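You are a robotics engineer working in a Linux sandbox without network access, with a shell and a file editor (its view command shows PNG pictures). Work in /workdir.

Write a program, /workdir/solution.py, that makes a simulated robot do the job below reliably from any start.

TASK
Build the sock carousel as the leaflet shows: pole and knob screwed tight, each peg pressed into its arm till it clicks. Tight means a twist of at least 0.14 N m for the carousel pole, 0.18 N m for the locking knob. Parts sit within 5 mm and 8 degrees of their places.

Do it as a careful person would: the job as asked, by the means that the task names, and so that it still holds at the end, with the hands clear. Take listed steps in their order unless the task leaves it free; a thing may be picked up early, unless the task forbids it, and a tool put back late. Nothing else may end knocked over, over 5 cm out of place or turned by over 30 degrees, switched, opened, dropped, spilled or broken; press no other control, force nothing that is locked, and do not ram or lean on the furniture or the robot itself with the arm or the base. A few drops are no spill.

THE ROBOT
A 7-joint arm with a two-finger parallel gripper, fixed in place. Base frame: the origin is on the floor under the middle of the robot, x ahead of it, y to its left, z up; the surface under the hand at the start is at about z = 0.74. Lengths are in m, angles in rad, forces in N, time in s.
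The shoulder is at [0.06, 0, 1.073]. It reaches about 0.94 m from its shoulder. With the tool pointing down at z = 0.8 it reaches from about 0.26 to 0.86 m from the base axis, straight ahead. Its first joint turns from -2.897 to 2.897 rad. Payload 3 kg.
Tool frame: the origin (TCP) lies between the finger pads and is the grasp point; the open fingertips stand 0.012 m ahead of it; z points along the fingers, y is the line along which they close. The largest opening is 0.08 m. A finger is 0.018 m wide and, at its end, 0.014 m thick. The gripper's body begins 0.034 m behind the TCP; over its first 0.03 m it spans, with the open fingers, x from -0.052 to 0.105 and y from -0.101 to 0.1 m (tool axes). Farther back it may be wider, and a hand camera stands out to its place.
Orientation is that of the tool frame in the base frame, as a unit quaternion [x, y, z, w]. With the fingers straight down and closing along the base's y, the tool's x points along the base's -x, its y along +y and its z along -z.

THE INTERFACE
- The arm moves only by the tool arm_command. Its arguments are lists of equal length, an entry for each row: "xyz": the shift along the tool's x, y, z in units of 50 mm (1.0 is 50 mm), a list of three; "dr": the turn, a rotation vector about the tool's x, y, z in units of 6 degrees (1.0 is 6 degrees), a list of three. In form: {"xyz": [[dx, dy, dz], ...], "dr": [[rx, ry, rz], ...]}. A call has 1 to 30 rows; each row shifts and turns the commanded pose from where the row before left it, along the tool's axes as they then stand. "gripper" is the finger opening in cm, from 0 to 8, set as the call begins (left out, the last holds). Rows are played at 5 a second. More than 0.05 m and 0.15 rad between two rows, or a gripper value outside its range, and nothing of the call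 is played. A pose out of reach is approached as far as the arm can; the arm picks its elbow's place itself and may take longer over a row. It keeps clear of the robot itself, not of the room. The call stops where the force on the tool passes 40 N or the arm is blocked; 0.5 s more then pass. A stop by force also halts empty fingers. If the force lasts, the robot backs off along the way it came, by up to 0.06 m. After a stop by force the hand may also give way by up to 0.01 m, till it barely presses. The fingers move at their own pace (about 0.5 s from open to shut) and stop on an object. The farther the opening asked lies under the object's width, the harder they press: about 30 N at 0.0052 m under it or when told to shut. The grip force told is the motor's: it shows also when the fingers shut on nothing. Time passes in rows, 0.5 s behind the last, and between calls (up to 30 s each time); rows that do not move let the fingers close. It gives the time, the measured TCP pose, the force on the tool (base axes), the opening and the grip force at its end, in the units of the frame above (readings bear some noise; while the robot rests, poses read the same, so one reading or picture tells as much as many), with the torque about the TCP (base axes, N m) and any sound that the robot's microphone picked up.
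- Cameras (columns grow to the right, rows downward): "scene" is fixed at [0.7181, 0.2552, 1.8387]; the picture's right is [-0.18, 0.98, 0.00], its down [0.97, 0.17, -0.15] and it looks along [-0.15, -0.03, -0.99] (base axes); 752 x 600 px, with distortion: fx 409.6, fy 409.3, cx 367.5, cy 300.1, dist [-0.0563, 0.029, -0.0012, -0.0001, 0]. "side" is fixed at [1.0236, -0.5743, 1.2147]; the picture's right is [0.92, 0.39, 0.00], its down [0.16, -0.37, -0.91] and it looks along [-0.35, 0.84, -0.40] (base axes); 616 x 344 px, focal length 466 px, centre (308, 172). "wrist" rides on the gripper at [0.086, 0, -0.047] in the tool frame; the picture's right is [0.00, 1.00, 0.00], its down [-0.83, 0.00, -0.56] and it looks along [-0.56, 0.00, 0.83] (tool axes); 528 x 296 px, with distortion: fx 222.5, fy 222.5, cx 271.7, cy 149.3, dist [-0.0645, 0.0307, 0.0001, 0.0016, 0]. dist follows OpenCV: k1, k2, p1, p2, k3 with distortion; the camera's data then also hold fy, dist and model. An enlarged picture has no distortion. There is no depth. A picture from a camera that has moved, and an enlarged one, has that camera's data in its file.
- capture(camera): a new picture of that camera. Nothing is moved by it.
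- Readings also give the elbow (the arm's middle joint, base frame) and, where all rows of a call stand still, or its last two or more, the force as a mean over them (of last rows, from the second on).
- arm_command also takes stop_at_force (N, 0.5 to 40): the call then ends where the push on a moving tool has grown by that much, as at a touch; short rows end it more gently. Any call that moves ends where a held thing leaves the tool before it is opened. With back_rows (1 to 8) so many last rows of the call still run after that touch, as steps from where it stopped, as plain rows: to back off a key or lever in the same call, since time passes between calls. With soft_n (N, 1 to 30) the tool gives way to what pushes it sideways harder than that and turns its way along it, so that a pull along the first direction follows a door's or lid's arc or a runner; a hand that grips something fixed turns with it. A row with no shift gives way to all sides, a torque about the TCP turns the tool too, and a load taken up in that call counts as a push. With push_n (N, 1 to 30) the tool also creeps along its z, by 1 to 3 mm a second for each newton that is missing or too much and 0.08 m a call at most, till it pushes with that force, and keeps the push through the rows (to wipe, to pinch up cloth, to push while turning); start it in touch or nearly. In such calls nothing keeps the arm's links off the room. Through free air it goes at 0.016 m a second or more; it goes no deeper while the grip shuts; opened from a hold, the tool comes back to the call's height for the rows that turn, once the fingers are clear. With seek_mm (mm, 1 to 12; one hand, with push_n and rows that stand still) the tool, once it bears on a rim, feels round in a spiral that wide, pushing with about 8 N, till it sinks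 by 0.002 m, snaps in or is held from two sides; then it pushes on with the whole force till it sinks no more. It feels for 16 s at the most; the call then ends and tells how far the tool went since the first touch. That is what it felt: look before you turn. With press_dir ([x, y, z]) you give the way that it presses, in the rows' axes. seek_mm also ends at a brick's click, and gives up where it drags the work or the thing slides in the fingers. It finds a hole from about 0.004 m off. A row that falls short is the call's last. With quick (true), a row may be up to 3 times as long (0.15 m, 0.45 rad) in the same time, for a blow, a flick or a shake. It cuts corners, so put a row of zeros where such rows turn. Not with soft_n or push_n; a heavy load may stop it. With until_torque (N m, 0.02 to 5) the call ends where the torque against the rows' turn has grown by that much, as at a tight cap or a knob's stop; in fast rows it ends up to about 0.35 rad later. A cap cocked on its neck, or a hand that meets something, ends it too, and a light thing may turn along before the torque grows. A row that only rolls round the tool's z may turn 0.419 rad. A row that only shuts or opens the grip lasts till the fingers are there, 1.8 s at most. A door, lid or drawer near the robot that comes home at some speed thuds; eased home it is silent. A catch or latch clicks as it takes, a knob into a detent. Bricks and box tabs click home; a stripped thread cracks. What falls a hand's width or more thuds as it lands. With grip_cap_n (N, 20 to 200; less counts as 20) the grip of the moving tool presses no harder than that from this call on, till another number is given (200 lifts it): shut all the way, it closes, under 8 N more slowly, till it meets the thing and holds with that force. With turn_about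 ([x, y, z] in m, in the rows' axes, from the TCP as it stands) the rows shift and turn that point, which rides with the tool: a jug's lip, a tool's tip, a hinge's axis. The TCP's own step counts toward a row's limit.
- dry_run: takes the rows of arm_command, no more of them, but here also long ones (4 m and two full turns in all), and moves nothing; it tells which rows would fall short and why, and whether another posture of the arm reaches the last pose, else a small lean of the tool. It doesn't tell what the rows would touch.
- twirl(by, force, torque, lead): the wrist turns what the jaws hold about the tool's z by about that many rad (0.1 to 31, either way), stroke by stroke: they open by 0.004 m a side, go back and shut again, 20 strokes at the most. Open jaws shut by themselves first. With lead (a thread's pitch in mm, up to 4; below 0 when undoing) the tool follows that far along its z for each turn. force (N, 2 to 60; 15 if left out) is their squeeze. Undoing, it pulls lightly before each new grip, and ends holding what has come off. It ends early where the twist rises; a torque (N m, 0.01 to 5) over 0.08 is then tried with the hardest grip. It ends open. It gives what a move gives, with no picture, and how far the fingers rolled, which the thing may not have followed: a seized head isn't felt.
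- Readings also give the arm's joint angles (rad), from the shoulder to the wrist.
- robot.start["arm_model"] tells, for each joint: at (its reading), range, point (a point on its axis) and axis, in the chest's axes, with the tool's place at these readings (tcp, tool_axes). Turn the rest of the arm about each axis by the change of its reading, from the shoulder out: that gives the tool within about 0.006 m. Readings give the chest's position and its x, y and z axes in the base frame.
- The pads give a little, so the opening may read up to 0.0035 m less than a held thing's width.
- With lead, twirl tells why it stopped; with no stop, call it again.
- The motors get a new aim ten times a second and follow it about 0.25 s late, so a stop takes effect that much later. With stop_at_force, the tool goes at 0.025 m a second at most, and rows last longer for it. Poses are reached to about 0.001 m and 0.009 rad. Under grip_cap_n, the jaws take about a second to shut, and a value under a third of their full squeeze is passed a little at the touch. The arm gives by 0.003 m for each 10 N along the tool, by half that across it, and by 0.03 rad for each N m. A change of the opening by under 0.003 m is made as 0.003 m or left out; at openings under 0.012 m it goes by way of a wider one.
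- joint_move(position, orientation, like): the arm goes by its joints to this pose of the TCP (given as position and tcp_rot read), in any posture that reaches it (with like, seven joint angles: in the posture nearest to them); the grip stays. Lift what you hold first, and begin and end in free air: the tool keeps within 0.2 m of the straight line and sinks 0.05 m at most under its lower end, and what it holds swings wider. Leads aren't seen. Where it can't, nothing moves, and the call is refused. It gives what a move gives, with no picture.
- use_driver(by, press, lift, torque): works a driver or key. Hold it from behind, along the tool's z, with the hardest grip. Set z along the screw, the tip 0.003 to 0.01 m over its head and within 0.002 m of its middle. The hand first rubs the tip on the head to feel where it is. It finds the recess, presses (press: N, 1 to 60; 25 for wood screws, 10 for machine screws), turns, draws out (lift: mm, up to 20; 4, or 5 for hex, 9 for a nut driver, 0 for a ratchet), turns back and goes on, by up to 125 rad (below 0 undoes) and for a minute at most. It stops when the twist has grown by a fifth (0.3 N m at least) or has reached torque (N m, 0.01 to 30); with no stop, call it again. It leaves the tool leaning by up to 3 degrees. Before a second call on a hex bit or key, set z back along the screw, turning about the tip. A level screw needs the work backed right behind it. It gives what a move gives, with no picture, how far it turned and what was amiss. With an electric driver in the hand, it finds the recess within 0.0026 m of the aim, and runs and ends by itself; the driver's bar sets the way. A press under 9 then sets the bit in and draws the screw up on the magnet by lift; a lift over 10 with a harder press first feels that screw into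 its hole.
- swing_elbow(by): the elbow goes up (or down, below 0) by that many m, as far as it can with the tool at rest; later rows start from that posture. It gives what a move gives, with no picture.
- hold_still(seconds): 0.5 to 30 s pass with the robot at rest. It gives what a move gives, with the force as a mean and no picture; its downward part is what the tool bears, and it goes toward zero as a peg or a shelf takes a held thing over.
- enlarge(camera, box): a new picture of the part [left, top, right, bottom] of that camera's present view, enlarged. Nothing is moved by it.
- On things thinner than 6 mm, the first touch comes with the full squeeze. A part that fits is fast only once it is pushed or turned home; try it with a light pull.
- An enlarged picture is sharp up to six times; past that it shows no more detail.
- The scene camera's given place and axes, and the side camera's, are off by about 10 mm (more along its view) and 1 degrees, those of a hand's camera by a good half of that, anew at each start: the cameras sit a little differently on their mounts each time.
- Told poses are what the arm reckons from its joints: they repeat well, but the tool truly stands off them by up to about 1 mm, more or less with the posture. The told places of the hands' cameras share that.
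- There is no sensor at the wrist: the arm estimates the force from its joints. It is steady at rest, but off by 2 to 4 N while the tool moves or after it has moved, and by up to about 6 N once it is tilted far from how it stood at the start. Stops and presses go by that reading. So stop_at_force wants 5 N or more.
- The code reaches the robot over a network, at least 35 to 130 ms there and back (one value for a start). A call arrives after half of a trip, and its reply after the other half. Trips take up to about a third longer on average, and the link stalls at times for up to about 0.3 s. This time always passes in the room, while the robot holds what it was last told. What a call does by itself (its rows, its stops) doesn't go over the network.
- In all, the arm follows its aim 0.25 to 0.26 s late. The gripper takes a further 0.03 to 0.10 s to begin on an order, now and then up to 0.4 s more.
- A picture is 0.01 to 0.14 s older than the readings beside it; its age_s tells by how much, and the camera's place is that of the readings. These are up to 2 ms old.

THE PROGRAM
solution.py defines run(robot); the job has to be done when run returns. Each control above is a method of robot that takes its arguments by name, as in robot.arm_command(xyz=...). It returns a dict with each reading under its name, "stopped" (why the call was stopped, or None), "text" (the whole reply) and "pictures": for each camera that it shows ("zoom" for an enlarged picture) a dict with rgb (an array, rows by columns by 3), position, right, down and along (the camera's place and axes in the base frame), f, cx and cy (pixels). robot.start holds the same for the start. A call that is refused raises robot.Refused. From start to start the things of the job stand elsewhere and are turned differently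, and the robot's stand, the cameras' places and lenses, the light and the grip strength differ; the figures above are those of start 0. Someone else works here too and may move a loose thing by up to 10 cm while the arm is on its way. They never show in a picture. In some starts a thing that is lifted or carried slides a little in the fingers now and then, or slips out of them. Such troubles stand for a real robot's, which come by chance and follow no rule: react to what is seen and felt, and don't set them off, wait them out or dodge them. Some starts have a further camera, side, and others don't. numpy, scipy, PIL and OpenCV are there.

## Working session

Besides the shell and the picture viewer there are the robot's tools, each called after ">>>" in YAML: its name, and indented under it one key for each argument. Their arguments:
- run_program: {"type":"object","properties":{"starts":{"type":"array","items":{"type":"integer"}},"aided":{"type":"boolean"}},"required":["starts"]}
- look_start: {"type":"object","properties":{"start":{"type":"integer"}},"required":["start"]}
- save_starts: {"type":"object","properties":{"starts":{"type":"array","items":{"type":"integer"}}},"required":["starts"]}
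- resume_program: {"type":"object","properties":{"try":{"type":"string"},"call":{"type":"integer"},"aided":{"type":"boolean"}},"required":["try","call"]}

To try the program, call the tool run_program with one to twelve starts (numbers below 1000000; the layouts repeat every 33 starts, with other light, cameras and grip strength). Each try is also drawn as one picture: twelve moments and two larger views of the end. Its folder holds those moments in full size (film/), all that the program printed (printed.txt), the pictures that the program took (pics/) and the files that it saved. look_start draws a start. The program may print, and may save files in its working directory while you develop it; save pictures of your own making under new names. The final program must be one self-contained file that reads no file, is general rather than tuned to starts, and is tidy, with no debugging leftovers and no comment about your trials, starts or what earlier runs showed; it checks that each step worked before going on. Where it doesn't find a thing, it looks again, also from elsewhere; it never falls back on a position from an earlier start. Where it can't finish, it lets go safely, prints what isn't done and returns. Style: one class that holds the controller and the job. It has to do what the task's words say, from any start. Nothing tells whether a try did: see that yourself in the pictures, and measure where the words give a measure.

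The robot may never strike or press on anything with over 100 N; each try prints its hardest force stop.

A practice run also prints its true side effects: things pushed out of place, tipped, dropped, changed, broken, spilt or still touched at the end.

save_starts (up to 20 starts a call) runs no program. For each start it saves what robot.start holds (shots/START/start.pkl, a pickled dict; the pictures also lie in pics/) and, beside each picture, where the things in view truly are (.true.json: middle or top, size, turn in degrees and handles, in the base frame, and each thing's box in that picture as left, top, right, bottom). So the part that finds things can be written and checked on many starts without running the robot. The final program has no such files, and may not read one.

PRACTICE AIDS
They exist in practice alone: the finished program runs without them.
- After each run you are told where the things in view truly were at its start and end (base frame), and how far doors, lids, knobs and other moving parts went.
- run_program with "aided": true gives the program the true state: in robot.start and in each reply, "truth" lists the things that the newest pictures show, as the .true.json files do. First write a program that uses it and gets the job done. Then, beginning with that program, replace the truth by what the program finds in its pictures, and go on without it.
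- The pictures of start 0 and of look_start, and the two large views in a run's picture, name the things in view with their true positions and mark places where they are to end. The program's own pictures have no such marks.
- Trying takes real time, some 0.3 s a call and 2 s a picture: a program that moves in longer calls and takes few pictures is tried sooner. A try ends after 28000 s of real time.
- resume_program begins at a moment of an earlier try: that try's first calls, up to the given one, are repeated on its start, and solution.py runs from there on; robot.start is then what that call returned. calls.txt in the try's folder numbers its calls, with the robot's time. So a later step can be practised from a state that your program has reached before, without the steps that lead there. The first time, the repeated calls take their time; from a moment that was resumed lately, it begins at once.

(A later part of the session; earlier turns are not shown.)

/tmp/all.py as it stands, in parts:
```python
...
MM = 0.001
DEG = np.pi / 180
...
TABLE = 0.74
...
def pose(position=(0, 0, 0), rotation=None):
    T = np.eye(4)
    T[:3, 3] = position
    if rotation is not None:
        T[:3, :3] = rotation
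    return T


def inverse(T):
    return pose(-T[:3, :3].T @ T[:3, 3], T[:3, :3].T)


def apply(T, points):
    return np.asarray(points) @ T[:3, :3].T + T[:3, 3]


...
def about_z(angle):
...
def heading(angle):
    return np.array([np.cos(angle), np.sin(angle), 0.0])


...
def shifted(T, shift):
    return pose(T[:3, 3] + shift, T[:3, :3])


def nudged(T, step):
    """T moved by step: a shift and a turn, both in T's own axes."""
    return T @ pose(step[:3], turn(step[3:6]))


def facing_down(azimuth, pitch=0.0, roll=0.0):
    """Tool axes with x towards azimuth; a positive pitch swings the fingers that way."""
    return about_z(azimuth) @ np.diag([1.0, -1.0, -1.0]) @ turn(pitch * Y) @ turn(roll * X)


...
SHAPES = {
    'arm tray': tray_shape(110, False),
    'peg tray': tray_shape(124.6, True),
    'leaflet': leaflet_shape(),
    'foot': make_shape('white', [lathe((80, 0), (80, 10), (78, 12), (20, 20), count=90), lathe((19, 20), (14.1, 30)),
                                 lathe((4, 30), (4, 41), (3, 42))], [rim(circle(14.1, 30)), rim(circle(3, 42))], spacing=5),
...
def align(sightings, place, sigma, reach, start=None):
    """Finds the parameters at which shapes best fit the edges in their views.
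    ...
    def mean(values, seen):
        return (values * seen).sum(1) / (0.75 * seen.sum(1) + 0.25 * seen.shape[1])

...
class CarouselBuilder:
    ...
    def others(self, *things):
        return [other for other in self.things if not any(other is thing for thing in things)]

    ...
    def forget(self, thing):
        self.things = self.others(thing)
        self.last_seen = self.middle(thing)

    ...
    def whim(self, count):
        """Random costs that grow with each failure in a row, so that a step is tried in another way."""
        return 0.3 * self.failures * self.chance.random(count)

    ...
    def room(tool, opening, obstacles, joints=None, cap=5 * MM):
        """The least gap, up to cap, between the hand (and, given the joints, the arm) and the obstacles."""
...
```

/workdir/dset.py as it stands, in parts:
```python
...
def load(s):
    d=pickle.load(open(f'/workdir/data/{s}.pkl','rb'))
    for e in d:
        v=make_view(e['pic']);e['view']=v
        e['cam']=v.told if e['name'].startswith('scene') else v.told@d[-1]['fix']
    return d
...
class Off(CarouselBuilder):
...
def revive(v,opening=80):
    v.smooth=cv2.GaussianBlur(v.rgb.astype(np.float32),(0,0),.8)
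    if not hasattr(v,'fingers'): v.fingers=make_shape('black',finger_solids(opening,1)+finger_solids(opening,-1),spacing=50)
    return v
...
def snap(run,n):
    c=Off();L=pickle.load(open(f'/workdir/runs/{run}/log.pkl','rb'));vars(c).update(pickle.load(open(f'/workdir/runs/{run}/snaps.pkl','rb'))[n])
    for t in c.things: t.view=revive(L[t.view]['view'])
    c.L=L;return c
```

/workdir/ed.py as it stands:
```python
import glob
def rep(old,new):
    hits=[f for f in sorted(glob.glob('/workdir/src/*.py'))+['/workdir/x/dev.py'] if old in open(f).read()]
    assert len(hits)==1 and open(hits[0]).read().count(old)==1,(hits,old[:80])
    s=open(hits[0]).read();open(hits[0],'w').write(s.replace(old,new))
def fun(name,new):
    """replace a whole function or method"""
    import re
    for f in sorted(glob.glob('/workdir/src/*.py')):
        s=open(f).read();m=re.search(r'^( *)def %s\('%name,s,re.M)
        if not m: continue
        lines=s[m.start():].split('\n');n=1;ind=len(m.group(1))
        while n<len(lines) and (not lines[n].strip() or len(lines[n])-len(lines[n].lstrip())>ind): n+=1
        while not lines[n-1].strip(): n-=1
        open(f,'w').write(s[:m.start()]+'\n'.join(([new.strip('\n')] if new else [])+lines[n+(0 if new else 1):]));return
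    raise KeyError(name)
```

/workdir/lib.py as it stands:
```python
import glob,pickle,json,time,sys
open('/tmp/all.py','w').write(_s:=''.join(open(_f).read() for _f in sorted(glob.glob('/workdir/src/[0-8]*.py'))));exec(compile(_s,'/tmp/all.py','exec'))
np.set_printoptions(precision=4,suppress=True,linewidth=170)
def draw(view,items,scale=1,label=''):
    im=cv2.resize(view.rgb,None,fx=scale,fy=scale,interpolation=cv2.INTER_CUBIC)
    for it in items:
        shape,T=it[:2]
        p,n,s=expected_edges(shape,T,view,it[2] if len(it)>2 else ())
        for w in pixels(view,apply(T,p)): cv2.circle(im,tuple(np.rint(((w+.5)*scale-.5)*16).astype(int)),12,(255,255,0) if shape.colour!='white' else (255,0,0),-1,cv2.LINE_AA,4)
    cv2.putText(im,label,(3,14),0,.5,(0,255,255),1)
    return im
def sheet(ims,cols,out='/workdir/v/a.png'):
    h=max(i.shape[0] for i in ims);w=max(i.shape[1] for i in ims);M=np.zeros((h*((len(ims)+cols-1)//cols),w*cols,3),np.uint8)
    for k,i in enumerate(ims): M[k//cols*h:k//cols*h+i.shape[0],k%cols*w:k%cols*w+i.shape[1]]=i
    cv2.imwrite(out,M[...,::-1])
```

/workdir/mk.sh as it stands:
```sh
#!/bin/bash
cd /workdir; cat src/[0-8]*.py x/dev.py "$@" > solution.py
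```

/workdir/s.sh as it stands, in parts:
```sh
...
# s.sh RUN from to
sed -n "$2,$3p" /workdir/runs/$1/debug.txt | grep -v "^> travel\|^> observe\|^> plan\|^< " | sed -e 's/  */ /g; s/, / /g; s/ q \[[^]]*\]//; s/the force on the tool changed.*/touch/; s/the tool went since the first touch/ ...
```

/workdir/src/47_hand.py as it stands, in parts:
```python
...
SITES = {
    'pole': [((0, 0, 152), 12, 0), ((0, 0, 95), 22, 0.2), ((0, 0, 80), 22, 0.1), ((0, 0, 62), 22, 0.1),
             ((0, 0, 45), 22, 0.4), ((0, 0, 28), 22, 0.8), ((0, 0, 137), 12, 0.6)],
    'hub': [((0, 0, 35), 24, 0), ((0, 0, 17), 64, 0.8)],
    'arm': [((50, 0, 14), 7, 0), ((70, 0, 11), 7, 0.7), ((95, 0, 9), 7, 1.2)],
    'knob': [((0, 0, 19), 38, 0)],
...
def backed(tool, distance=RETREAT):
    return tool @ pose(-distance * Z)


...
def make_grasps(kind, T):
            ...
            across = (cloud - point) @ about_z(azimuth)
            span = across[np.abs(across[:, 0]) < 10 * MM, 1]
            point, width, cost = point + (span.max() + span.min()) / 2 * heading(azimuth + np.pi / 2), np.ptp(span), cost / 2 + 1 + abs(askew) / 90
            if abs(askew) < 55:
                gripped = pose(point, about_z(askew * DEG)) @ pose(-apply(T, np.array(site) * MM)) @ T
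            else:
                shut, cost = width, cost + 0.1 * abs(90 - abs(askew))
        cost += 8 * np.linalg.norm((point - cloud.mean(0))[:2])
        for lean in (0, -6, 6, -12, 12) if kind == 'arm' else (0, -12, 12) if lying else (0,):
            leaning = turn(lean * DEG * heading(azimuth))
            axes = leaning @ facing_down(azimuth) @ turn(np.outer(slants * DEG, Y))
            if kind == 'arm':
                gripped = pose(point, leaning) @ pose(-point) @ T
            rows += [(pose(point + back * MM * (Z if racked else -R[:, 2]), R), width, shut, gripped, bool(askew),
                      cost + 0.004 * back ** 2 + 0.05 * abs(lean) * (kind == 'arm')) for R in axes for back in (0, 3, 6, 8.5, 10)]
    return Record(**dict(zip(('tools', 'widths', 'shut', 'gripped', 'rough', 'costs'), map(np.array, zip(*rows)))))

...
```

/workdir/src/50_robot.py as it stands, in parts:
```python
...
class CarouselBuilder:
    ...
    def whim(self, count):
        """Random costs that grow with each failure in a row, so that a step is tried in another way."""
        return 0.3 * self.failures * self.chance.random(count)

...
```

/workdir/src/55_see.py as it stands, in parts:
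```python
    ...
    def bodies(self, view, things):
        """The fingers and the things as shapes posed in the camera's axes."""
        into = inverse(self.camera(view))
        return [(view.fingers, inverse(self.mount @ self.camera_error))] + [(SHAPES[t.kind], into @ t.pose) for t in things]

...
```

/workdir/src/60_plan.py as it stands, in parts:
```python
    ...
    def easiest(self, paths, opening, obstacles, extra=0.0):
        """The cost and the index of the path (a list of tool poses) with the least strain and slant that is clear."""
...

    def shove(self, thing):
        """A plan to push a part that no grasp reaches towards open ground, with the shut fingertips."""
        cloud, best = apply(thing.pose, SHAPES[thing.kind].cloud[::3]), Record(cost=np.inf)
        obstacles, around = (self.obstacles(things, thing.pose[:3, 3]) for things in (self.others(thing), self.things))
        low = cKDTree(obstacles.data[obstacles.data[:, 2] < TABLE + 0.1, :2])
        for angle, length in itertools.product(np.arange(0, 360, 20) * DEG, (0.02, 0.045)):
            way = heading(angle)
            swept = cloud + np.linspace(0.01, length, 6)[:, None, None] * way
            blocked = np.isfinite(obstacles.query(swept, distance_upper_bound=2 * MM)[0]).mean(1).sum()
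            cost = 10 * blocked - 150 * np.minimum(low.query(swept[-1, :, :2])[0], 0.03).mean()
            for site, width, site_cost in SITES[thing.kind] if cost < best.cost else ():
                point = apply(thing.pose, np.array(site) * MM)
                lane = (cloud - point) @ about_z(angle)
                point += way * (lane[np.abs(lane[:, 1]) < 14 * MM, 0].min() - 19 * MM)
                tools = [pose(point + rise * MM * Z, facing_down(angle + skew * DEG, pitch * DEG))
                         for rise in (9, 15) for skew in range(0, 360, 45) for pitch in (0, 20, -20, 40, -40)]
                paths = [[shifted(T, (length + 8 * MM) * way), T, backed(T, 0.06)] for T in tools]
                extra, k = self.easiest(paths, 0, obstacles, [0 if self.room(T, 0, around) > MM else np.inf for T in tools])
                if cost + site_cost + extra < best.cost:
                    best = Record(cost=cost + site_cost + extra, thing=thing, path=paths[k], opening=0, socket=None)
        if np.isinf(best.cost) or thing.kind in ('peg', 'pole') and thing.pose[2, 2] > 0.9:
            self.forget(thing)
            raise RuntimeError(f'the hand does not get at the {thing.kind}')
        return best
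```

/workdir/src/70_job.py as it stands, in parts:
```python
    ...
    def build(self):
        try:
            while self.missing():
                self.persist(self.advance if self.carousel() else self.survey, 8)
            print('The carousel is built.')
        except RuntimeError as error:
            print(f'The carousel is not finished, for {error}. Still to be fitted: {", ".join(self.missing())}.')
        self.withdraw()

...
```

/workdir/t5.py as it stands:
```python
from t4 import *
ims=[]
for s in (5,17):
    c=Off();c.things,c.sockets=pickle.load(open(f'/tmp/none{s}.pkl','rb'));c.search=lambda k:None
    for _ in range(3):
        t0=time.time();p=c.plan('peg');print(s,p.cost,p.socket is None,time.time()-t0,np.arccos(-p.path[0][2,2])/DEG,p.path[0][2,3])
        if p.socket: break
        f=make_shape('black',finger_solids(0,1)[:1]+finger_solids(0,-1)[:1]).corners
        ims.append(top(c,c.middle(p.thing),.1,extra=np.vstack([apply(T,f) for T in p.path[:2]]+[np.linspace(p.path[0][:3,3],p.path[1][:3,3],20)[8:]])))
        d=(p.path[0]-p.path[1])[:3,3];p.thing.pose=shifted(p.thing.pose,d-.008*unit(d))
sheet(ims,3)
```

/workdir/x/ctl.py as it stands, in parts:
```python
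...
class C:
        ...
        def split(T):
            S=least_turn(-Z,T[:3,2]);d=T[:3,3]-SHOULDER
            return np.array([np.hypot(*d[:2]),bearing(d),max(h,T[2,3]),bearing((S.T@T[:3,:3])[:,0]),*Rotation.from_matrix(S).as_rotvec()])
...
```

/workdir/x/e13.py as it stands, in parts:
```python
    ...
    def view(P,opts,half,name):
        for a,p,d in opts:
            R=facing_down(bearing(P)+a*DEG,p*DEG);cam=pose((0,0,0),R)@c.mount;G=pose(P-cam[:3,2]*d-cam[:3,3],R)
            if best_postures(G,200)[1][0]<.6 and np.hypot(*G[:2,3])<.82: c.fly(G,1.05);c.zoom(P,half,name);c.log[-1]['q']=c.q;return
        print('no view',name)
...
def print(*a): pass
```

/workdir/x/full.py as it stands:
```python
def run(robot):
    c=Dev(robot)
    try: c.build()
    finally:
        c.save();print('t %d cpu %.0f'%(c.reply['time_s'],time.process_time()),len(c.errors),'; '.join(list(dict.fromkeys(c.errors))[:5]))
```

View /workdir/v/a.png

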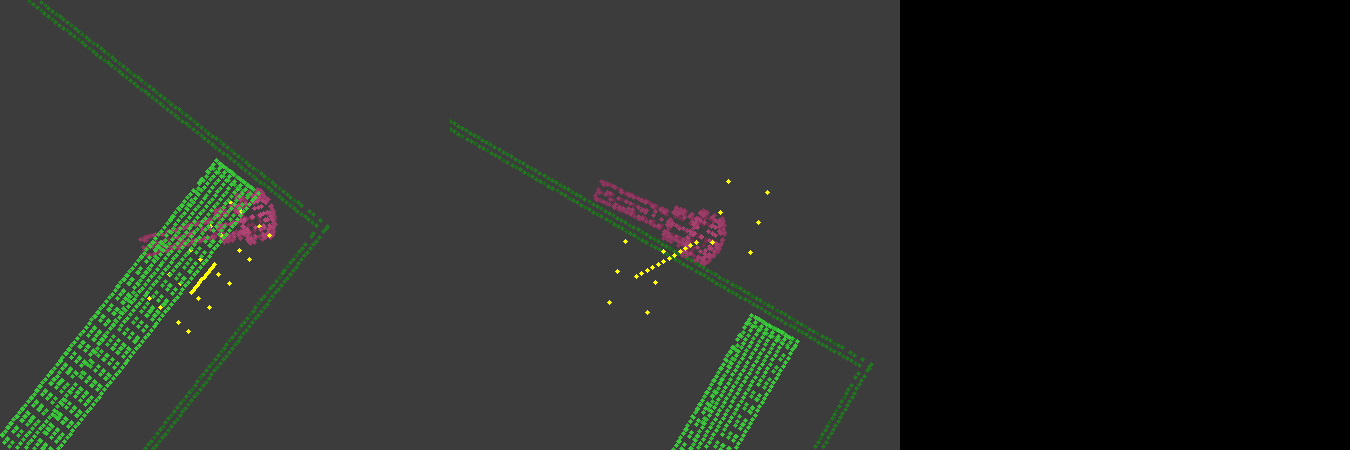

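```bash
cd /workdir && cat > /tmp/e.py <<'E'
from ed import *
fun('shove','''
    def shove(self, thing):
        """A plan to push a part that no grasp reaches towards open ground, with the shut fingertips."""
        cloud, strokes, best = apply(thing.pose, SHAPES[thing.kind].cloud[::3]), [], Record(cost=np.inf)
        obstacles, around = (self.obstacles(things, thing.pose[:3, 3]) for things in (self.others(thing), self.things))
        low = cKDTree(obstacles.data[obstacles.data[:, 2] < TABLE + 0.1, :2])
        for angle, length in itertools.product(np.arange(0, 360, 15) * DEG, (0.02, 0.045)):
            swept = cloud + np.linspace(0.01, length, 6)[:, None, None] * heading(angle)
            blocked = np.isfinite(obstacles.query(swept, distance_upper_bound=2 * MM)[0]).mean(1).sum()
            cost = 10 * blocked - 150 * np.minimum(low.query(swept[-1, :, :2])[0], 0.03).mean() + self.whim(1)[0]
            strokes += [(cost + site_cost + 0.05 * abs(aside), angle, length, site, aside)
                        for site, _, site_cost in SITES[thing.kind] for aside in (0, 9, -9)]
        for cost, angle, length, site, aside in sorted(strokes):
            if cost >= best.cost:
                break
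            point = apply(thing.pose, np.array(site) * MM) + aside * MM * heading(angle + np.pi / 2)
            lane = (cloud - point) @ about_z(angle)
            point += heading(angle) * (lane[np.abs(lane[:, 1]) < 14 * MM, 0].min() - 19 * MM)
            tools = [pose(point + rise * MM * Z, facing_down(angle + skew * DEG, pitch * DEG))
                     for rise in (9, 15) for skew in range(0, 360, 45) for pitch in (0, 20, -20, 40, -40)]
            paths = [[shifted(T, (length + 8 * MM) * heading(angle)), T, backed(T, 0.06)] for T in tools]
            extra, k = self.easiest(paths, 0, obstacles, [0 if self.room(T, 0, around) > MM else np.inf for T in tools])
            if cost + extra < best.cost:
                best = Record(cost=cost + extra, thing=thing, path=paths[k], opening=0, socket=None)
        if np.isinf(best.cost) or thing.kind in ('peg', 'pole') and thing.pose[2, 2] > 0.9:
            self.forget(thing)
            raise RuntimeError(f'the hand does not get at the {thing.kind}')
        return best
''')
rep("return 0.3 * self.failures * self.chance.random(count)","return 0.3 * min(self.failures, 6) * self.chance.random(count)")
rep("else self.survey, 8)","else self.survey, 12)")
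E
PYTHONPATH=. python3 /tmp/e.py; OMP_NUM_THREADS=1 python3 t5.py; ./mk.sh x/full.py
```

```text
5 0.46528610382456576 True 17.80065679550171 20.00000000000001 0.7701226769579718
5 -0.19845987033758627 True 20.75348210334778 39.99999999999999 0.7701226769579718
5 0.08464267434781647 True 24.197425365447998 0.0 0.7701226769579718
17 -3.987392892617774 True 12.684548139572144 0.0 0.7655931077007672
17 3.338048768552884 False 10.530888319015503 7.500000000000012 0.75654177686901
```

View /workdir/v/a.png

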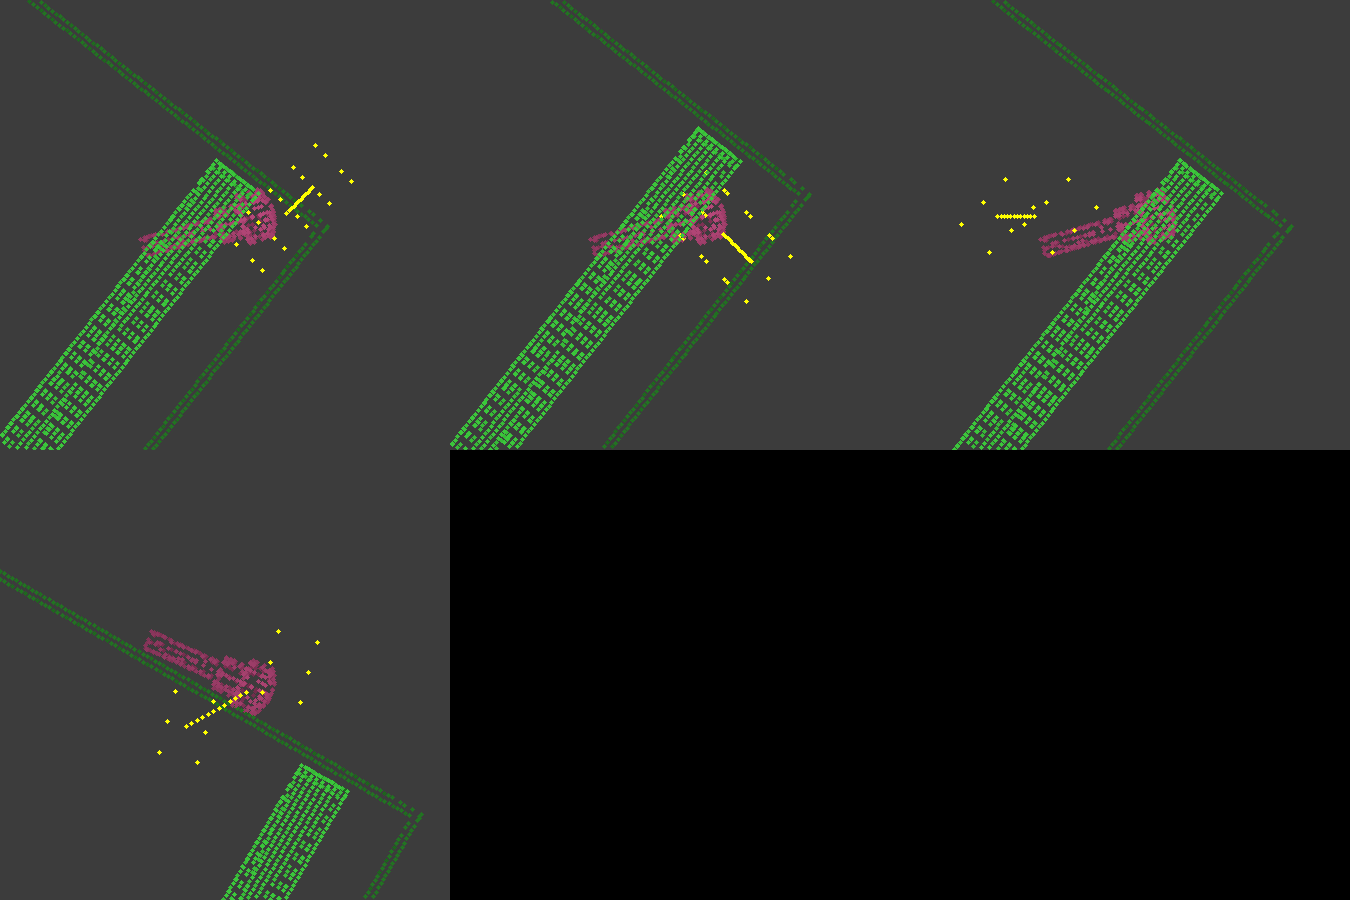

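```bash
cd /workdir && cat > /tmp/e.py <<'E'
from ed import *
rep("for lean in (0, -6, 6, -12, 12) if kind == 'arm' else (0, -12, 12) if lying else (0,):","for lean in (0, -10, 10) if askew else (0, -6, 6, -12, 12) if lying or kind == 'arm' else (0,):")
E
PYTHONPATH=. python3 /tmp/e.py; OMP_NUM_THREADS=1 python3 t5.py; ./mk.sh x/full.py
```

```text
5 0.46528610382456576 True 20.17426323890686 20.00000000000001 0.7701226769579718
5 -0.19845987033758627 True 23.230939149856567 39.99999999999999 0.7701226769579718
5 0.08464267434781647 True 26.748575925827026 0.0 0.7701226769579718
17 7.772680528629497 False 12.816033601760864 9.999999999999975 0.7604411852308892
```

>>> run_program:
  starts: [5,17,0,18,9,10,34,7]

```text
start 5: the program ran to its end; ended at 2503 s after 526 calls; force stops 0; side effects: none; picture: runs/026_start5/film.png
truly, at the start (base frame, m): weighted carousel foot middle [0.581, 0.304, 0.761], turned 55.0 degrees; slotted hub middle [0.809, 0.149, 0.764], turned 135.0 degrees; carousel arm middle [0.287, 0.369, 0.755], turned -22.0 degrees; carousel arm middle [0.309, 0.421, 0.755], turned -22.0 degrees; carousel arm middle [0.33, 0.473, 0.755], turned -22.0 degrees; carousel arm middle [0.351, 0.525, 0.755], turned -22.0 degrees; carousel arm middle [0.372, 0.577, 0.755], turned -22.0 degrees; carousel pole middle [0.961, 0.075, 0.83], turned -132.0 degrees; locking knob middle [0.893, 0.032, 0.76], turned -71.0 degrees; swivel peg middle [0.689, 0.048, 0.777], turned -38.0 degrees; swivel peg middle [0.729, 0.017, 0.777], turned -38.0 degrees; swivel peg middle [0.84, -0.023, 0.752], turned 147.0 degrees; swivel peg middle [0.794, 0.035, 0.752], turned 61.0 degrees; swivel peg middle [0.839, -0.075, 0.752], turned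 95.0 degrees; green peg tray middle [0.833, 0.07, 0.767], turned -38.0 degrees
truly, at the end (base frame, m): weighted carousel foot middle [0.631, 0.218, 0.761], turned 55.0 degrees; slotted hub middle [0.631, 0.218, 0.91], turned -80.0 degrees; carousel arm middle [0.572, 0.276, 0.904], turned 136.0 degrees; carousel arm middle [0.645, 0.137, 0.904], turned -79.0 degrees; carousel arm middle [0.712, 0.207, 0.904], turned -8.0 degrees; carousel arm middle [0.559, 0.179, 0.904], turned -151.0 degrees; carousel arm middle [0.666, 0.293, 0.904], turned 65.0 degrees; carousel pole middle [0.631, 0.218, 0.856], turned 33.0 degrees; locking knob middle [0.631, 0.218, 0.933], turned 94.0 degrees; swivel peg middle [0.689, 0.342, 0.885], turned -165.0 degrees; swivel peg middle [0.766, 0.2, 0.885], turned -139.0 degrees; swivel peg middle [0.452, 0.394, 0.749], turned 8.0 degrees; swivel peg middle [0.655, 0.084, 0.885], turned -60.0 degrees; swivel peg middle [0.839, -0.074, 0.752], turned 94.0 degrees; green peg tray middle [0.833, 0.071, 0.767], turned -37.0 degrees
The carousel is not finished, for the fingers do not get round the peg. Still to be fitted: peg, peg.
t 2503 cpu 1402 13 calibrate@28: the views of the foot do not agree; pick@1016: the fingers did not close on the peg; pick@1152: the fingers did not close on the peg; travel@1236: the peg is not in the fingers; pick@1378: the fingers do not get round the peg

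start 17: the program ran to its end; ended at 517 s after 305 calls; force stops 0; side effects: none; picture: runs/026_start17/film.png
truly, at the start (base frame, m): weighted carousel foot middle [0.472, 0.352, 0.761], turned -48.0 degrees; slotted hub middle [0.744, 0.26, 0.764], turned -30.0 degrees; carousel arm middle [0.206, 0.389, 0.755], turned -27.0 degrees; carousel arm middle [0.231, 0.439, 0.755], turned -27.0 degrees; carousel arm middle [0.256, 0.489, 0.755], turned -27.0 degrees; carousel arm middle [0.281, 0.539, 0.755], turned -27.0 degrees; carousel arm middle [0.306, 0.589, 0.755], turned -27.0 degrees; carousel pole middle [0.836, 0.193, 0.759], turned 110.0 degrees; locking knob middle [0.805, 0.132, 0.76], turned -12.0 degrees; swivel peg middle [0.605, 0.121, 0.777], turned -30.0 degrees; swivel peg middle [0.648, 0.096, 0.777], turned -30.0 degrees; swivel peg middle [0.721, 0.153, 0.752], turned 71.0 degrees; swivel peg middle [0.843, 0.063, 0.749], turned -19.0 degrees; swivel peg middle [0.778, 0.02, 0.777], turned -30.0 degrees; green peg tray middle [0.744, 0.162, 0.767], turned -30.0 degrees
truly, at the end (base frame, m): weighted carousel foot middle [0.472, 0.352, 0.761], turned -48.0 degrees; slotted hub middle [0.744, 0.26, 0.764], turned -30.0 degrees; carousel arm middle [0.206, 0.389, 0.755], turned -27.0 degrees; carousel arm middle [0.231, 0.439, 0.755], turned -27.0 degrees; carousel arm middle [0.256, 0.489, 0.755], turned -27.0 degrees; carousel arm middle [0.281, 0.539, 0.755], turned -27.0 degrees; carousel arm middle [0.306, 0.589, 0.755], turned -27.0 degrees; carousel pole middle [0.836, 0.193, 0.759], turned 110.0 degrees; locking knob middle [0.805, 0.132, 0.76], turned -12.0 degrees; swivel peg middle [0.605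, 0.121, 0.777], turned -30.0 degrees; swivel peg middle [0.648, 0.096, 0.777], turned -30.0 degrees; swivel peg middle [0.721, 0.153, 0.752], turned 71.0 degrees; swivel peg middle [0.843, 0.063, 0.749], turned -19.0 degrees; swivel peg middle [0.778, 0.02, 0.777], turned -30.0 degrees; green arm tray middle [0.256, 0.489, 0.746], turned -27.0 degrees; leaflet middle [0.768, 0.51, 0.873], turned -31.0 degrees
The carousel is not finished, for the views of the foot do not agree. Still to be fitted: pole, hub, arm, arm, arm, arm, arm, knob, peg, peg, peg, peg, peg.
t 516 cpu 61 12 calibrate@47: the views of the foot do not agree; calibrate@98: the views of the foot do not agree; calibrate@138: the views of the foot do not agree; calibrate@198: the views of the foot do not agree; calibrate@228: the views of the foot do not agree

start 0: the program ran to its end; ended at 3398 s after 592 calls; force stops 0; side effects: none; picture: runs/026_start0/film.png
truly, at the start (base frame, m): weighted carousel foot middle [0.609, 0.243, 0.761], turned -83.0 degrees; slotted hub middle [0.846, 0.159, 0.764], turned 114.0 degrees; carousel arm middle [0.318, 0.336, 0.755], turned -30.0 degrees; carousel arm middle [0.346, 0.384, 0.755], turned -30.0 degrees; carousel arm middle [0.374, 0.433, 0.755], turned -30.0 degrees; carousel arm middle [0.403, 0.481, 0.755], turned -30.0 degrees; carousel arm middle [0.431, 0.529, 0.755], turned -30.0 degrees; carousel pole middle [0.923, 0.125, 0.759], turned -148.0 degrees; locking knob middle [0.859, 0.041, 0.76], turned -36.0 degrees; swivel peg middle [0.717, 0.033, 0.777], turned -36.0 degrees; swivel peg middle [0.758, 0.003, 0.777], turned -36.0 degrees; swivel peg middle [0.916, 0.002, 0.752], turned -105.0 degrees;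 swivel peg middle [0.865, -0.028, 0.752], turned 61.0 degrees; swivel peg middle [0.947, 0.05, 0.752], turned -22.0 degrees; green arm tray middle [0.374, 0.433, 0.746], turned -30.0 degrees
truly, at the end (base frame, m): weighted carousel foot middle [0.609, 0.243, 0.761], turned -84.0 degrees; slotted hub middle [0.609, 0.243, 0.91], turned -6.0 degrees; carousel arm middle [0.69, 0.234, 0.904], turned -5.0 degrees; carousel arm middle [0.626, 0.162, 0.904], turned -78.0 degrees; carousel arm middle [0.547, 0.297, 0.904], turned 139.0 degrees; carousel arm middle [0.538, 0.201, 0.904], turned -149.0 degrees; carousel arm middle [0.641, 0.318, 0.904], turned 67.0 degrees; carousel pole middle [0.609, 0.243, 0.856], turned -45.0 degrees; locking knob middle [0.609, 0.243, 0.933], turned 88.0 degrees; swivel peg middle [0.663, 0.368, 0.885], turned -163.0 degrees; swivel peg middle [0.745, 0.229, 0.885], turned -70.0 degrees; swivel peg middle [0.638, 0.109, 0.885], turned -55.0 degrees; swivel peg middle [0.865, -0.042, 0.752], turned 51.0 degrees; swivel peg middle [0.506, 0.333, 0.885], turned 42.0 degrees; green peg tray middle [0.861, 0.059, 0.767], turned -36.0 degrees; leaflet middle [0.97, 0.379, 0.873], turned -26.0 degrees
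The carousel is not finished, for the fingers do not get round the peg. Still to be fitted: peg.
t 3397 cpu 3097 12 pick@1241: the fingers do not get round the peg; pick@1436: the fingers do not get round the peg; pick@1632: the fingers do not get round the peg; pick@1828: the fingers do not get round the peg; pick@2023: the fingers do not get round the peg

start 18: the program ran to its end; ended at 1774 s after 476 calls; force stops 0; side effects: none; picture: runs/026_start18/film.png
truly, at the start (base frame, m): weighted carousel foot middle [0.576, 0.136, 0.761], turned 119.0 degrees; slotted hub middle [0.752, 0.024, 0.764], turned -139.0 degrees; carousel arm middle [0.308, 0.236, 0.755], turned -55.0 degrees; carousel arm middle [0.354, 0.268, 0.755], turned -55.0 degrees; carousel arm middle [0.4, 0.3, 0.755], turned -55.0 degrees; carousel arm middle [0.445, 0.333, 0.755], turned -55.0 degrees; carousel arm middle [0.491, 0.365, 0.755], turned -55.0 degrees; carousel pole middle [0.853, -0.104, 0.76], turned -70.0 degrees; locking knob middle [0.755, -0.148, 0.76], turned 137.0 degrees; swivel peg middle [0.602, -0.102, 0.777], turned -47.0 degrees; swivel peg middle [0.637, -0.139, 0.777], turned -47.0 degrees; swivel peg middle [0.654, -0.201, 0.757], turned 44.0 degrees; swivel peg middle [0.931, -0.172, 0.749], turned 159.0 degrees; swivel peg middle [0.773, -0.082, 0.752], turned 164.0 degrees; green arm tray middle [0.4, 0.3, 0.746], turned -55.0 degrees; green peg tray middle [0.747, -0.103, 0.767], turned -47.0 degrees
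truly, at the end (base frame, m): weighted carousel foot middle [0.577, 0.136, 0.761], turned 118.0 degrees; slotted hub middle [0.577, 0.136, 0.91], turned -153.0 degrees; carousel arm middle [0.503, 0.099, 0.904], turned -153.0 degrees; carousel arm middle [0.518, 0.193, 0.904], turned 136.0 degrees; carousel arm middle [0.614, 0.209, 0.904], turned 63.0 degrees; carousel arm middle [0.586, 0.054, 0.904], turned -84.0 degrees; carousel arm middle [0.658, 0.124, 0.904], turned -7.0 degrees; carousel pole middle [0.577, 0.136, 0.856], turned -15.0 degrees; locking knob middle [0.577, 0.136, 0.933], turned 3.0 degrees; swivel peg middle [0.712, 0.117, 0.885], turned 18.0 degrees; swivel peg middle [0.639, 0.257, 0.885], turned 113.0 degrees; swivel peg middle [0.479, 0.231, 0.885], turned 50.0 degrees; swivel peg middle [0.941, -0.159, 0.749], turned 176.0 degrees; swivel peg middle [0.592, 0.0, 0.885], turned -56.0 degrees; green peg tray middle [0.747, -0.103, 0.767], turned -47.0 degrees; leaflet middle [0.947, 0.148, 0.873], turned -41.0 degrees
The carousel is not finished, for the fingers do not get round the peg. Still to be fitted: peg.
t 1774 cpu 911 14 pick@887: the fingers do not get round the peg; pick@905: the fingers do not get round the peg; pick@1021: the fingers did not close on the peg; pick@1109: the fingers do not get round the peg; pick@1167: the fingers do not get round the peg

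start 9: the program ran to its end; ended at 1215 s after 502 calls; force stops 0; side effects: none; picture: runs/026_start9/film.png
truly, at the start (base frame, m): weighted carousel foot middle [0.386, 0.582, 0.761], turned -85.0 degrees; slotted hub middle [0.57, 0.478, 0.764], turned -22.0 degrees; carousel arm middle [0.091, 0.582, 0.755], turned -7.0 degrees; carousel arm middle [0.099, 0.638, 0.755], turned -7.0 degrees; carousel arm middle [0.106, 0.694, 0.755], turned -7.0 degrees; carousel arm middle [0.113, 0.749, 0.755], turned -7.0 degrees; carousel arm middle [0.12, 0.805, 0.755], turned -7.0 degrees; carousel pole middle [0.669, 0.361, 0.759], turned -83.0 degrees; locking knob middle [0.565, 0.38, 0.76], turned 61.0 degrees; swivel peg middle [0.453, 0.321, 0.777], turned -22.0 degrees; swivel peg middle [0.499, 0.302, 0.777], turned -22.0 degrees; swivel peg middle [0.557, 0.301, 0.752], turned -22.0 degrees; swivel peg middle [0.768, 0.388, 0.749], turned 129.0 degrees; swivel peg middle [0.669, 0.427, 0.752], turned -34.0 degrees; green arm tray middle [0.106, 0.694, 0.746], turned -7.0 degrees
truly, at the end (base frame, m): weighted carousel foot middle [0.386, 0.581, 0.761], turned -85.0 degrees; slotted hub middle [0.386, 0.581, 0.91], turned 99.0 degrees; carousel arm middle [0.373, 0.663, 0.904], turned 99.0 degrees; carousel arm middle [0.305, 0.595, 0.904], turned 170.0 degrees; carousel arm middle [0.444, 0.523, 0.904], turned -45.0 degrees; carousel arm middle [0.459, 0.619, 0.904], turned 27.0 degrees; carousel arm middle [0.349, 0.508, 0.904], turned -117.0 degrees; carousel pole middle [0.386, 0.581, 0.856], turned 29.0 degrees; locking knob middle [0.386, 0.581, 0.933], turned -113.0 degrees; swivel peg middle [0.508, 0.644,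 0.885], turned 59.0 degrees; swivel peg middle [0.364, 0.716, 0.885], turned 88.0 degrees; swivel peg middle [0.324, 0.459, 0.885], turned -18.0 degrees; swivel peg middle [0.252, 0.604, 0.885], turned 69.0 degrees; swivel peg middle [0.483, 0.484, 0.885], turned -5.0 degrees
The carousel is built.
t 1214 cpu 255 4 calibrate@24: the views of the foot do not agree; calibrate@55: the views of the foot do not agree; calibrate@85: the views of the foot do not agree; calibrate@114: the views of the foot do not agree

start 10: the program ran to its end; ended at 1278 s after 450 calls; force stops 0; side effects: none; picture: runs/026_start10/film.png
truly, at the start (base frame, m): weighted carousel foot middle [0.633, 0.331, 0.761], turned -121.0 degrees; slotted hub middle [0.864, 0.213, 0.764], turned -99.0 degrees; carousel arm middle [0.349, 0.476, 0.755], turned -53.0 degrees; carousel arm middle [0.394, 0.509, 0.755], turned -53.0 degrees; carousel arm middle [0.439, 0.542, 0.755], turned -53.0 degrees; carousel arm middle [0.484, 0.576, 0.755], turned -53.0 degrees; carousel arm middle [0.529, 0.609, 0.755], turned -53.0 degrees; carousel pole middle [0.918, 0.074, 0.759], turned 80.0 degrees; locking knob middle [0.809, 0.089, 0.76], turned -139.0 degrees; swivel peg middle [0.687, 0.112, 0.777], turned -57.0 degrees; swivel peg middle [0.714, 0.07, 0.777], turned -57.0 degrees; swivel peg middle [0.845, -0.036, 0.756], turned 117.0 degrees; swivel peg middle [0.768, -0.014, 0.777], turned -57.0 degrees; swivel peg middle [0.86, 0.025, 0.752], turned 99.0 degrees; green arm tray middle [0.439, 0.542, 0.746], turned -53.0 degrees
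truly, at the end (base frame, m): weighted carousel foot middle [0.632, 0.331, 0.761], turned -127.0 degrees; slotted hub middle [0.633, 0.33, 0.91], turned 146.0 degrees; carousel arm middle [0.661, 0.253, 0.904], turned -69.0 degrees; carousel arm middle [0.568, 0.28, 0.904], turned -142.0 degrees; carousel arm middle [0.564, 0.376, 0.904], turned 147.0 degrees; carousel arm middle [0.715, 0.334, 0.904], turned 3.0 degrees; carousel arm middle [0.655, 0.41, 0.904], turned 74.0 degrees; carousel pole middle [0.632, 0.331, 0.856], turned -64.0 degrees; locking knob middle [0.632, 0.331, 0.933], turned 146.0 degrees; swivel peg middle [0.67, 0.462, 0.885], turned 56.0 degrees; swivel peg middle [0.769, 0.336, 0.885], turned 50.0 degrees; swivel peg middle [0.519, 0.406, 0.885], turned 106.0 degrees; swivel peg middle [0.68, 0.202, 0.885], turned 28.0 degrees; swivel peg middle [0.525, 0.247, 0.885], turned -37.0 degrees
The carousel is built.
t 1277 cpu 445 9 pick@138: the fingers do not get round the pole; pick@207: the fingers do not get round the pole; pick@514: the fingers did not close on the hub; travel@1073: there is no free way for the hand

start 34: the program ran to its end; ended at 1319 s after 498 calls; force stops 0; side effects: none; picture: runs/026_start34/film.png
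truly, at the start (base frame, m): weighted carousel foot middle [0.304, 0.587, 0.761], turned 112.0 degrees; slotted hub middle [0.569, 0.587, 0.764], turned -36.0 degrees; carousel arm middle [0.002, 0.473, 0.755], turned -14.0 degrees; carousel arm middle [0.016, 0.528, 0.755], turned -14.0 degrees; carousel arm middle [0.03, 0.582, 0.755], turned -14.0 degrees; carousel arm middle [0.044, 0.636, 0.755], turned -14.0 degrees; carousel arm middle [0.057, 0.69, 0.755], turned -14.0 degrees; carousel pole middle [0.663, 0.561, 0.759], turned -149.0 degrees; locking knob middle [0.629, 0.499, 0.76], turned -17.0 degrees; swivel peg middle [0.498, 0.446, 0.777], turned -17.0 degrees; swivel peg middle [0.546, 0.431, 0.777], turned -17.0 degrees; swivel peg middle [0.703, 0.482, 0.752], turned 169.0 degrees; swivel peg middle [0.594, 0.453, 0.753], turned 96.0 degrees; swivel peg middle [0.604, 0.4, 0.753], turned 45.0 degrees; green peg tray middle [0.624, 0.517, 0.767], turned -17.0 degrees
truly, at the end (base frame, m): weighted carousel foot middle [0.305, 0.587, 0.761], turned 111.0 degrees; slotted hub middle [0.305, 0.587, 0.91], turned 35.0 degrees; carousel arm middle [0.278, 0.509, 0.904], turned -109.0 degrees; carousel arm middle [0.372, 0.634, 0.904], turned 36.0 degrees; carousel arm middle [0.281, 0.665, 0.904], turned 107.0 degrees; carousel arm middle [0.371, 0.537, 0.904], turned -37.0 degrees; carousel arm middle [0.222, 0.588, 0.904], turned 179.0 degrees; carousel pole middle [0.305, 0.587, 0.856], turned -1.0 degrees; locking knob middle [0.305, 0.587, 0.933], turned -47.0 degrees; swivel peg middle [0.265, 0.717, 0.885], turned -168.0 degrees; swivel peg middle [0.416, 0.666, 0.885], turned 119.0 degrees; swivel peg middle [0.414, 0.505, 0.885],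 turned -4.0 degrees; swivel peg middle [0.168, 0.588, 0.885], turned 124.0 degrees; swivel peg middle [0.26, 0.458, 0.885], turned 163.0 degrees
The carousel is built.
t 1319 cpu 280 2 calibrate@27: the views of the foot do not agree; calibrate@83: the views of the foot do not agree

start 7: the program ran to its end; ended at 2111 s after 535 calls; force stops 1, the hardest at 40 N; side effects: none; picture: runs/026_start7/film.png
truly, at the start (base frame, m): weighted carousel foot middle [0.484, 0.411, 0.761], turned 4.0 degrees; slotted hub middle [0.716, 0.292, 0.764], turned 85.0 degrees; carousel arm middle [0.179, 0.394, 0.755], turned -33.0 degrees; carousel arm middle [0.21, 0.441, 0.755], turned -33.0 degrees; carousel arm middle [0.24, 0.488, 0.755], turned -33.0 degrees; carousel arm middle [0.271, 0.535, 0.755], turned -33.0 degrees; carousel arm middle [0.302, 0.582, 0.755], turned -33.0 degrees; carousel pole middle [0.843, 0.233, 0.83], turned -36.0 degrees; locking knob middle [0.755, 0.176, 0.76], turned 33.0 degrees; swivel peg middle [0.585, 0.167, 0.777], turned -36.0 degrees; swivel peg middle [0.625, 0.137, 0.777], turned -36.0 degrees; swivel peg middle [0.802, 0.121, 0.752], turned -144.0 degrees; swivel peg middle [0.84, 0.172, 0.752], turned -141.0 degrees; swivel peg middle [0.72, 0.039, 0.752], turned -35.0 degrees; green arm tray middle [0.24, 0.488, 0.746], turned -33.0 degrees
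truly, at the end (base frame, m): weighted carousel foot middle [0.483, 0.409, 0.761], turned -1.0 degrees; slotted hub middle [0.484, 0.408, 0.91], turned 82.0 degrees; carousel arm middle [0.427, 0.349, 0.904], turned -134.0 degrees; carousel arm middle [0.41, 0.445, 0.904], turned 154.0 degrees; carousel arm middle [0.496, 0.49, 0.904], turned 82.0 degrees; carousel arm middle [0.522, 0.336, 0.904], turned -62.0 degrees; carousel arm middle [0.565, 0.423, 0.904], turned 10.0 degrees; carousel pole middle [0.483, 0.409, 0.856], turned 170.0 degrees; locking knob middle [0.483, 0.409, 0.933], turned -56.0 degrees; swivel peg middle [0.618, 0.433, 0.885], turned 179.0 degrees; swivel peg middle [0.504, 0.544, 0.885], turned 14.0 degrees; swivel peg middle [0.361, 0.469, 0.885], turned 113.0 degrees; swivel peg middle [0.547, 0.287, 0.885], turned -19.0 degrees; swivel peg middle [0.771, -0.007, 0.752], turned -30.0 degrees; green peg tray middle [0.735, 0.146, 0.767], turned -20.0 degrees
The carousel is not finished, for the fingers do not get round the peg. Still to be fitted: peg.
t 2110 cpu 1241 14 tighten_pole@193: the hand was stopped on its way; tighten_pole@207: the hand was stopped on its way; pick@892: the fingers did not close on the peg; pick@1034: the fingers do not get round the peg; pick@1114: the fingers did not close on the peg
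```

```bash
cd /workdir; cat > t3.py <<'E'
from dset import *
def cal(views,centre,sched):
    c=Off();values=np.zeros(26)
    for count,reach,n in sched:
        def place(x):
            off=np.append(x[8:],np.zeros(26-len(x))).reshape(-1,3)
            return [inverse(nudged(view.told, x)) @ pose(centre + (x[6], x[7], 0)+o) for o,view in zip(off,views)]
        result = align([(SHAPES['foot'], view, c.bodies(view, [])) for view in views[:count]],place,
                           ([.005] * 3 + [.008] * 3 + [.01] * 2+[.0005]*18)[:n], reach*MM, values[:n])
        values[:n] = result.values
    return '%s %s %s'%(np.round(result.matches,1).tolist(),np.round(values[:6]*1e3).tolist(),np.round((centre[:2]+values[6:8])*1e3,1))
for run,m in [('026_start17',4),('026_start9',3),('026_start34',3)]:
  L=pickle.load(open('runs/'+run+'/log.pkl','rb'));lines=open('runs/'+run+'/debug.txt').read().split('> calibrate')[1:]
  for l in lines[:m]:
    n=int(l.split('look ')[1].split()[0]);views=[revive(L[k]['view']) for k in range(n,n+6)];centre=[T for k,T in L[n]['things'] if k=='foot'][0][:3,3]
    print(run,n,np.round(centre*1e3,1),cal(views,centre,((1,25,8),(6,8,8),(6,3,26),(6,2,26))).replace('.0,',','))
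E
OMP_NUM_THREADS=1 python3 t3.py
```

```text
026_start17 7 [458.7 351.8 740. ] [0.9, 0.8, 0.1, 0.1, 0.1, 0.1] [-1, -6, 5, -8, -3, 1.0] [460.7 359.1]
026_start17 20 [458.8 352.2 740. ] [0.9, 0.8, 0.1, 0.1, 0.1, 0.1] [-3, -3, 7, -7, -3, 0.0] [463.3 356.8]
026_start17 30 [463.2 349.3 740. ] [0.9, 0.8, 0.1, 0.1, 0.1, 0.1] [-2, -3, 7, -7, -3, 1.0] [463.  357.8]
026_start17 43 [469.3 343.  740. ] [0.9, 0.9, 0.8, 0.9, 0.9, 0.9] [-5, 4, 12, -8, -3, 1.0] [471.5 352.7]
026_start9 1 [383.4 577.3 740. ] [1, 0.9, 0.9, 1, 0.9, 0.8] [-1, 7, 7, -2, -2, -2.0] [386.5 581.8]
026_start9 8 [383.5 577.1 740. ] [1, 0.9, 0.9, 1, 1, 0.8] [-1, 7, 7, -2, -2, -3.0] [386.5 581.8]
026_start9 15 [382.3 578.5 740. ] [1, 0.9, 0.9, 1, 0.9, 0.8] [-1, 7, 7, -2, -3, -2.0] [386.5 581.8]
026_start34 2 [316.2 585.9 740. ] [0.9, 0.9, 0, 0.1, 0.1, 0.0] [-1, 5, -7, -1, 4, 2.0] [316.4 587.7]
026_start34 13 [314.7 582.2 740. ] [0.9, 0.9, 0, 0.1, 0.1, 0.0] [-1, 4, -7, -2, 1, 5.0] [315.9 587. ]
026_start34 21 [291.1 586.3 740. ] [0.8, 0.9, 0.9, 1, 1, 0.9] [1, -5, -13, -2, 5, 4.0] [304.8 587.2]
```

```bash
cd /workdir && sed -i 's/((1,25,8),(6,8,8),(6,3,26),(6,2,26))/((1,25,8),(2,10,8),(3,30,8),(4,12,8),(6,12,8),(6,3,26),(6,2,26))/; s/(.026_start17.,4)/("026_start17",12)/' t3.py && OMP_NUM_THREADS=1 python3 t3.py | cut -c5-
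```

```text
start17 7 [458.7 351.8 740. ] [0.9, 0.8, 0.1, 0.1, 0.1, 0.2] [-2, -3, 7, -7, -4, 1.0] [463.2 357.3]
start17 20 [458.8 352.2 740. ] [0.9, 0.8, 0.1, 0.1, 0.1, 0.1] [-1, -6, 5, -7, -3, -0.0] [460.5 358.5]
start17 30 [463.2 349.3 740. ] [0.9, 0.8, 0.1, 0.1, 0.1, 0.1] [-2, -6, 5, -7, -3, 0.0] [459.8 358.6]
start17 43 [469.3 343.  740. ] [0.9, 0.9, 0.8, 0.9, 0.9, 0.9] [-5, 4, 12, -8, -3, 1.0] [471.5 352.7]
start17 51 [459.6 347.  740. ] [0.9, 0.9, 0.1, 0.1, 0.1, 0.1] [-3, -4, 6, -8, -3, 2.0] [461.7 356.9]
start17 63 [468.9 342.8 740. ] [0.9, 0.9, 0.8, 0.9, 0.9, 0.9] [-5, 4, 12, -8, -3, 1.0] [471.6 352.7]
start17 73 [463.  349.2 740. ] [0.9, 0.8, 0.9, 0.9, 0.9, 0.9] [-5, 5, 12, -7, -2, -0.0] [471.8 352.7]
start17 86 [458.5 347.9 740. ] [0.9, 0.8, 0.1, 0.1, 0.1, 0.1] [-2, -5, 6, -8, -4, 3.0] [460.8 357.4]
start17 95 [459.2 350.9 740. ] [0.9, 0.8, 0.9, 0.9, 0.9, 0.9] [-5, 4, 12, -8, -4, 1.0] [471.8 352.7]
start17 105 [461.5 350.4 740. ] [0.9, 0.8, 0.1, 0.1, 0.1, 0.1] [-3, -5, 6, -8, -2, -1.0] [460.9 357. ]
start17 115 [462.8 349.5 740. ] [0.9, 0.9, 0.1, 0.1, 0.1, 0.2] [-3, -4, 7, -8, -4, 1.0] [462.7 356.6]
start17 124 [459.2 350.4 740. ] [0.9, 0.9, 0.1, 0.1, 0.1, 0.1] [-3, -5, 6, -8, -4, 1.0] [460.7 357.3]
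start9 1 [383.4 577.3 740. ] [1, 0.9, 0.9, 1, 0.9, 0.8] [-1, 7, 7, -2, -2, -2.0] [386.5 581.8]
start9 8 [383.5 577.1 740. ] [1, 0.9, 0.9, 1, 1, 0.8] [-1, 7, 7, -2, -2, -3.0] [386.5 581.8]
start9 15 [382.3 578.5 740. ] [1, 0.9, 0.9, 1, 0.9, 0.8] [-1, 7, 7, -2, -3, -2.0] [386.5 581.8]
start34 2 [316.2 585.9 740. ] [0.9, 0.9, 0.9, 0.8, 1, 0.9] [1, -5, -13, -2, 4, 5.0] [304.7 587.3]
start34 13 [314.7 582.2 740. ] [0.9, 0.9, 0.9, 0.8, 1, 1.0] [1, -5, -13, -2, 4, 4.0] [304.7 587.2]
start34 21 [291.1 586.3 740. ] [0.8, 0.9, 0.9, 1, 1, 0.9] [1, -5, -13, -2, 5, 4.0] [304.8 587.2]
```

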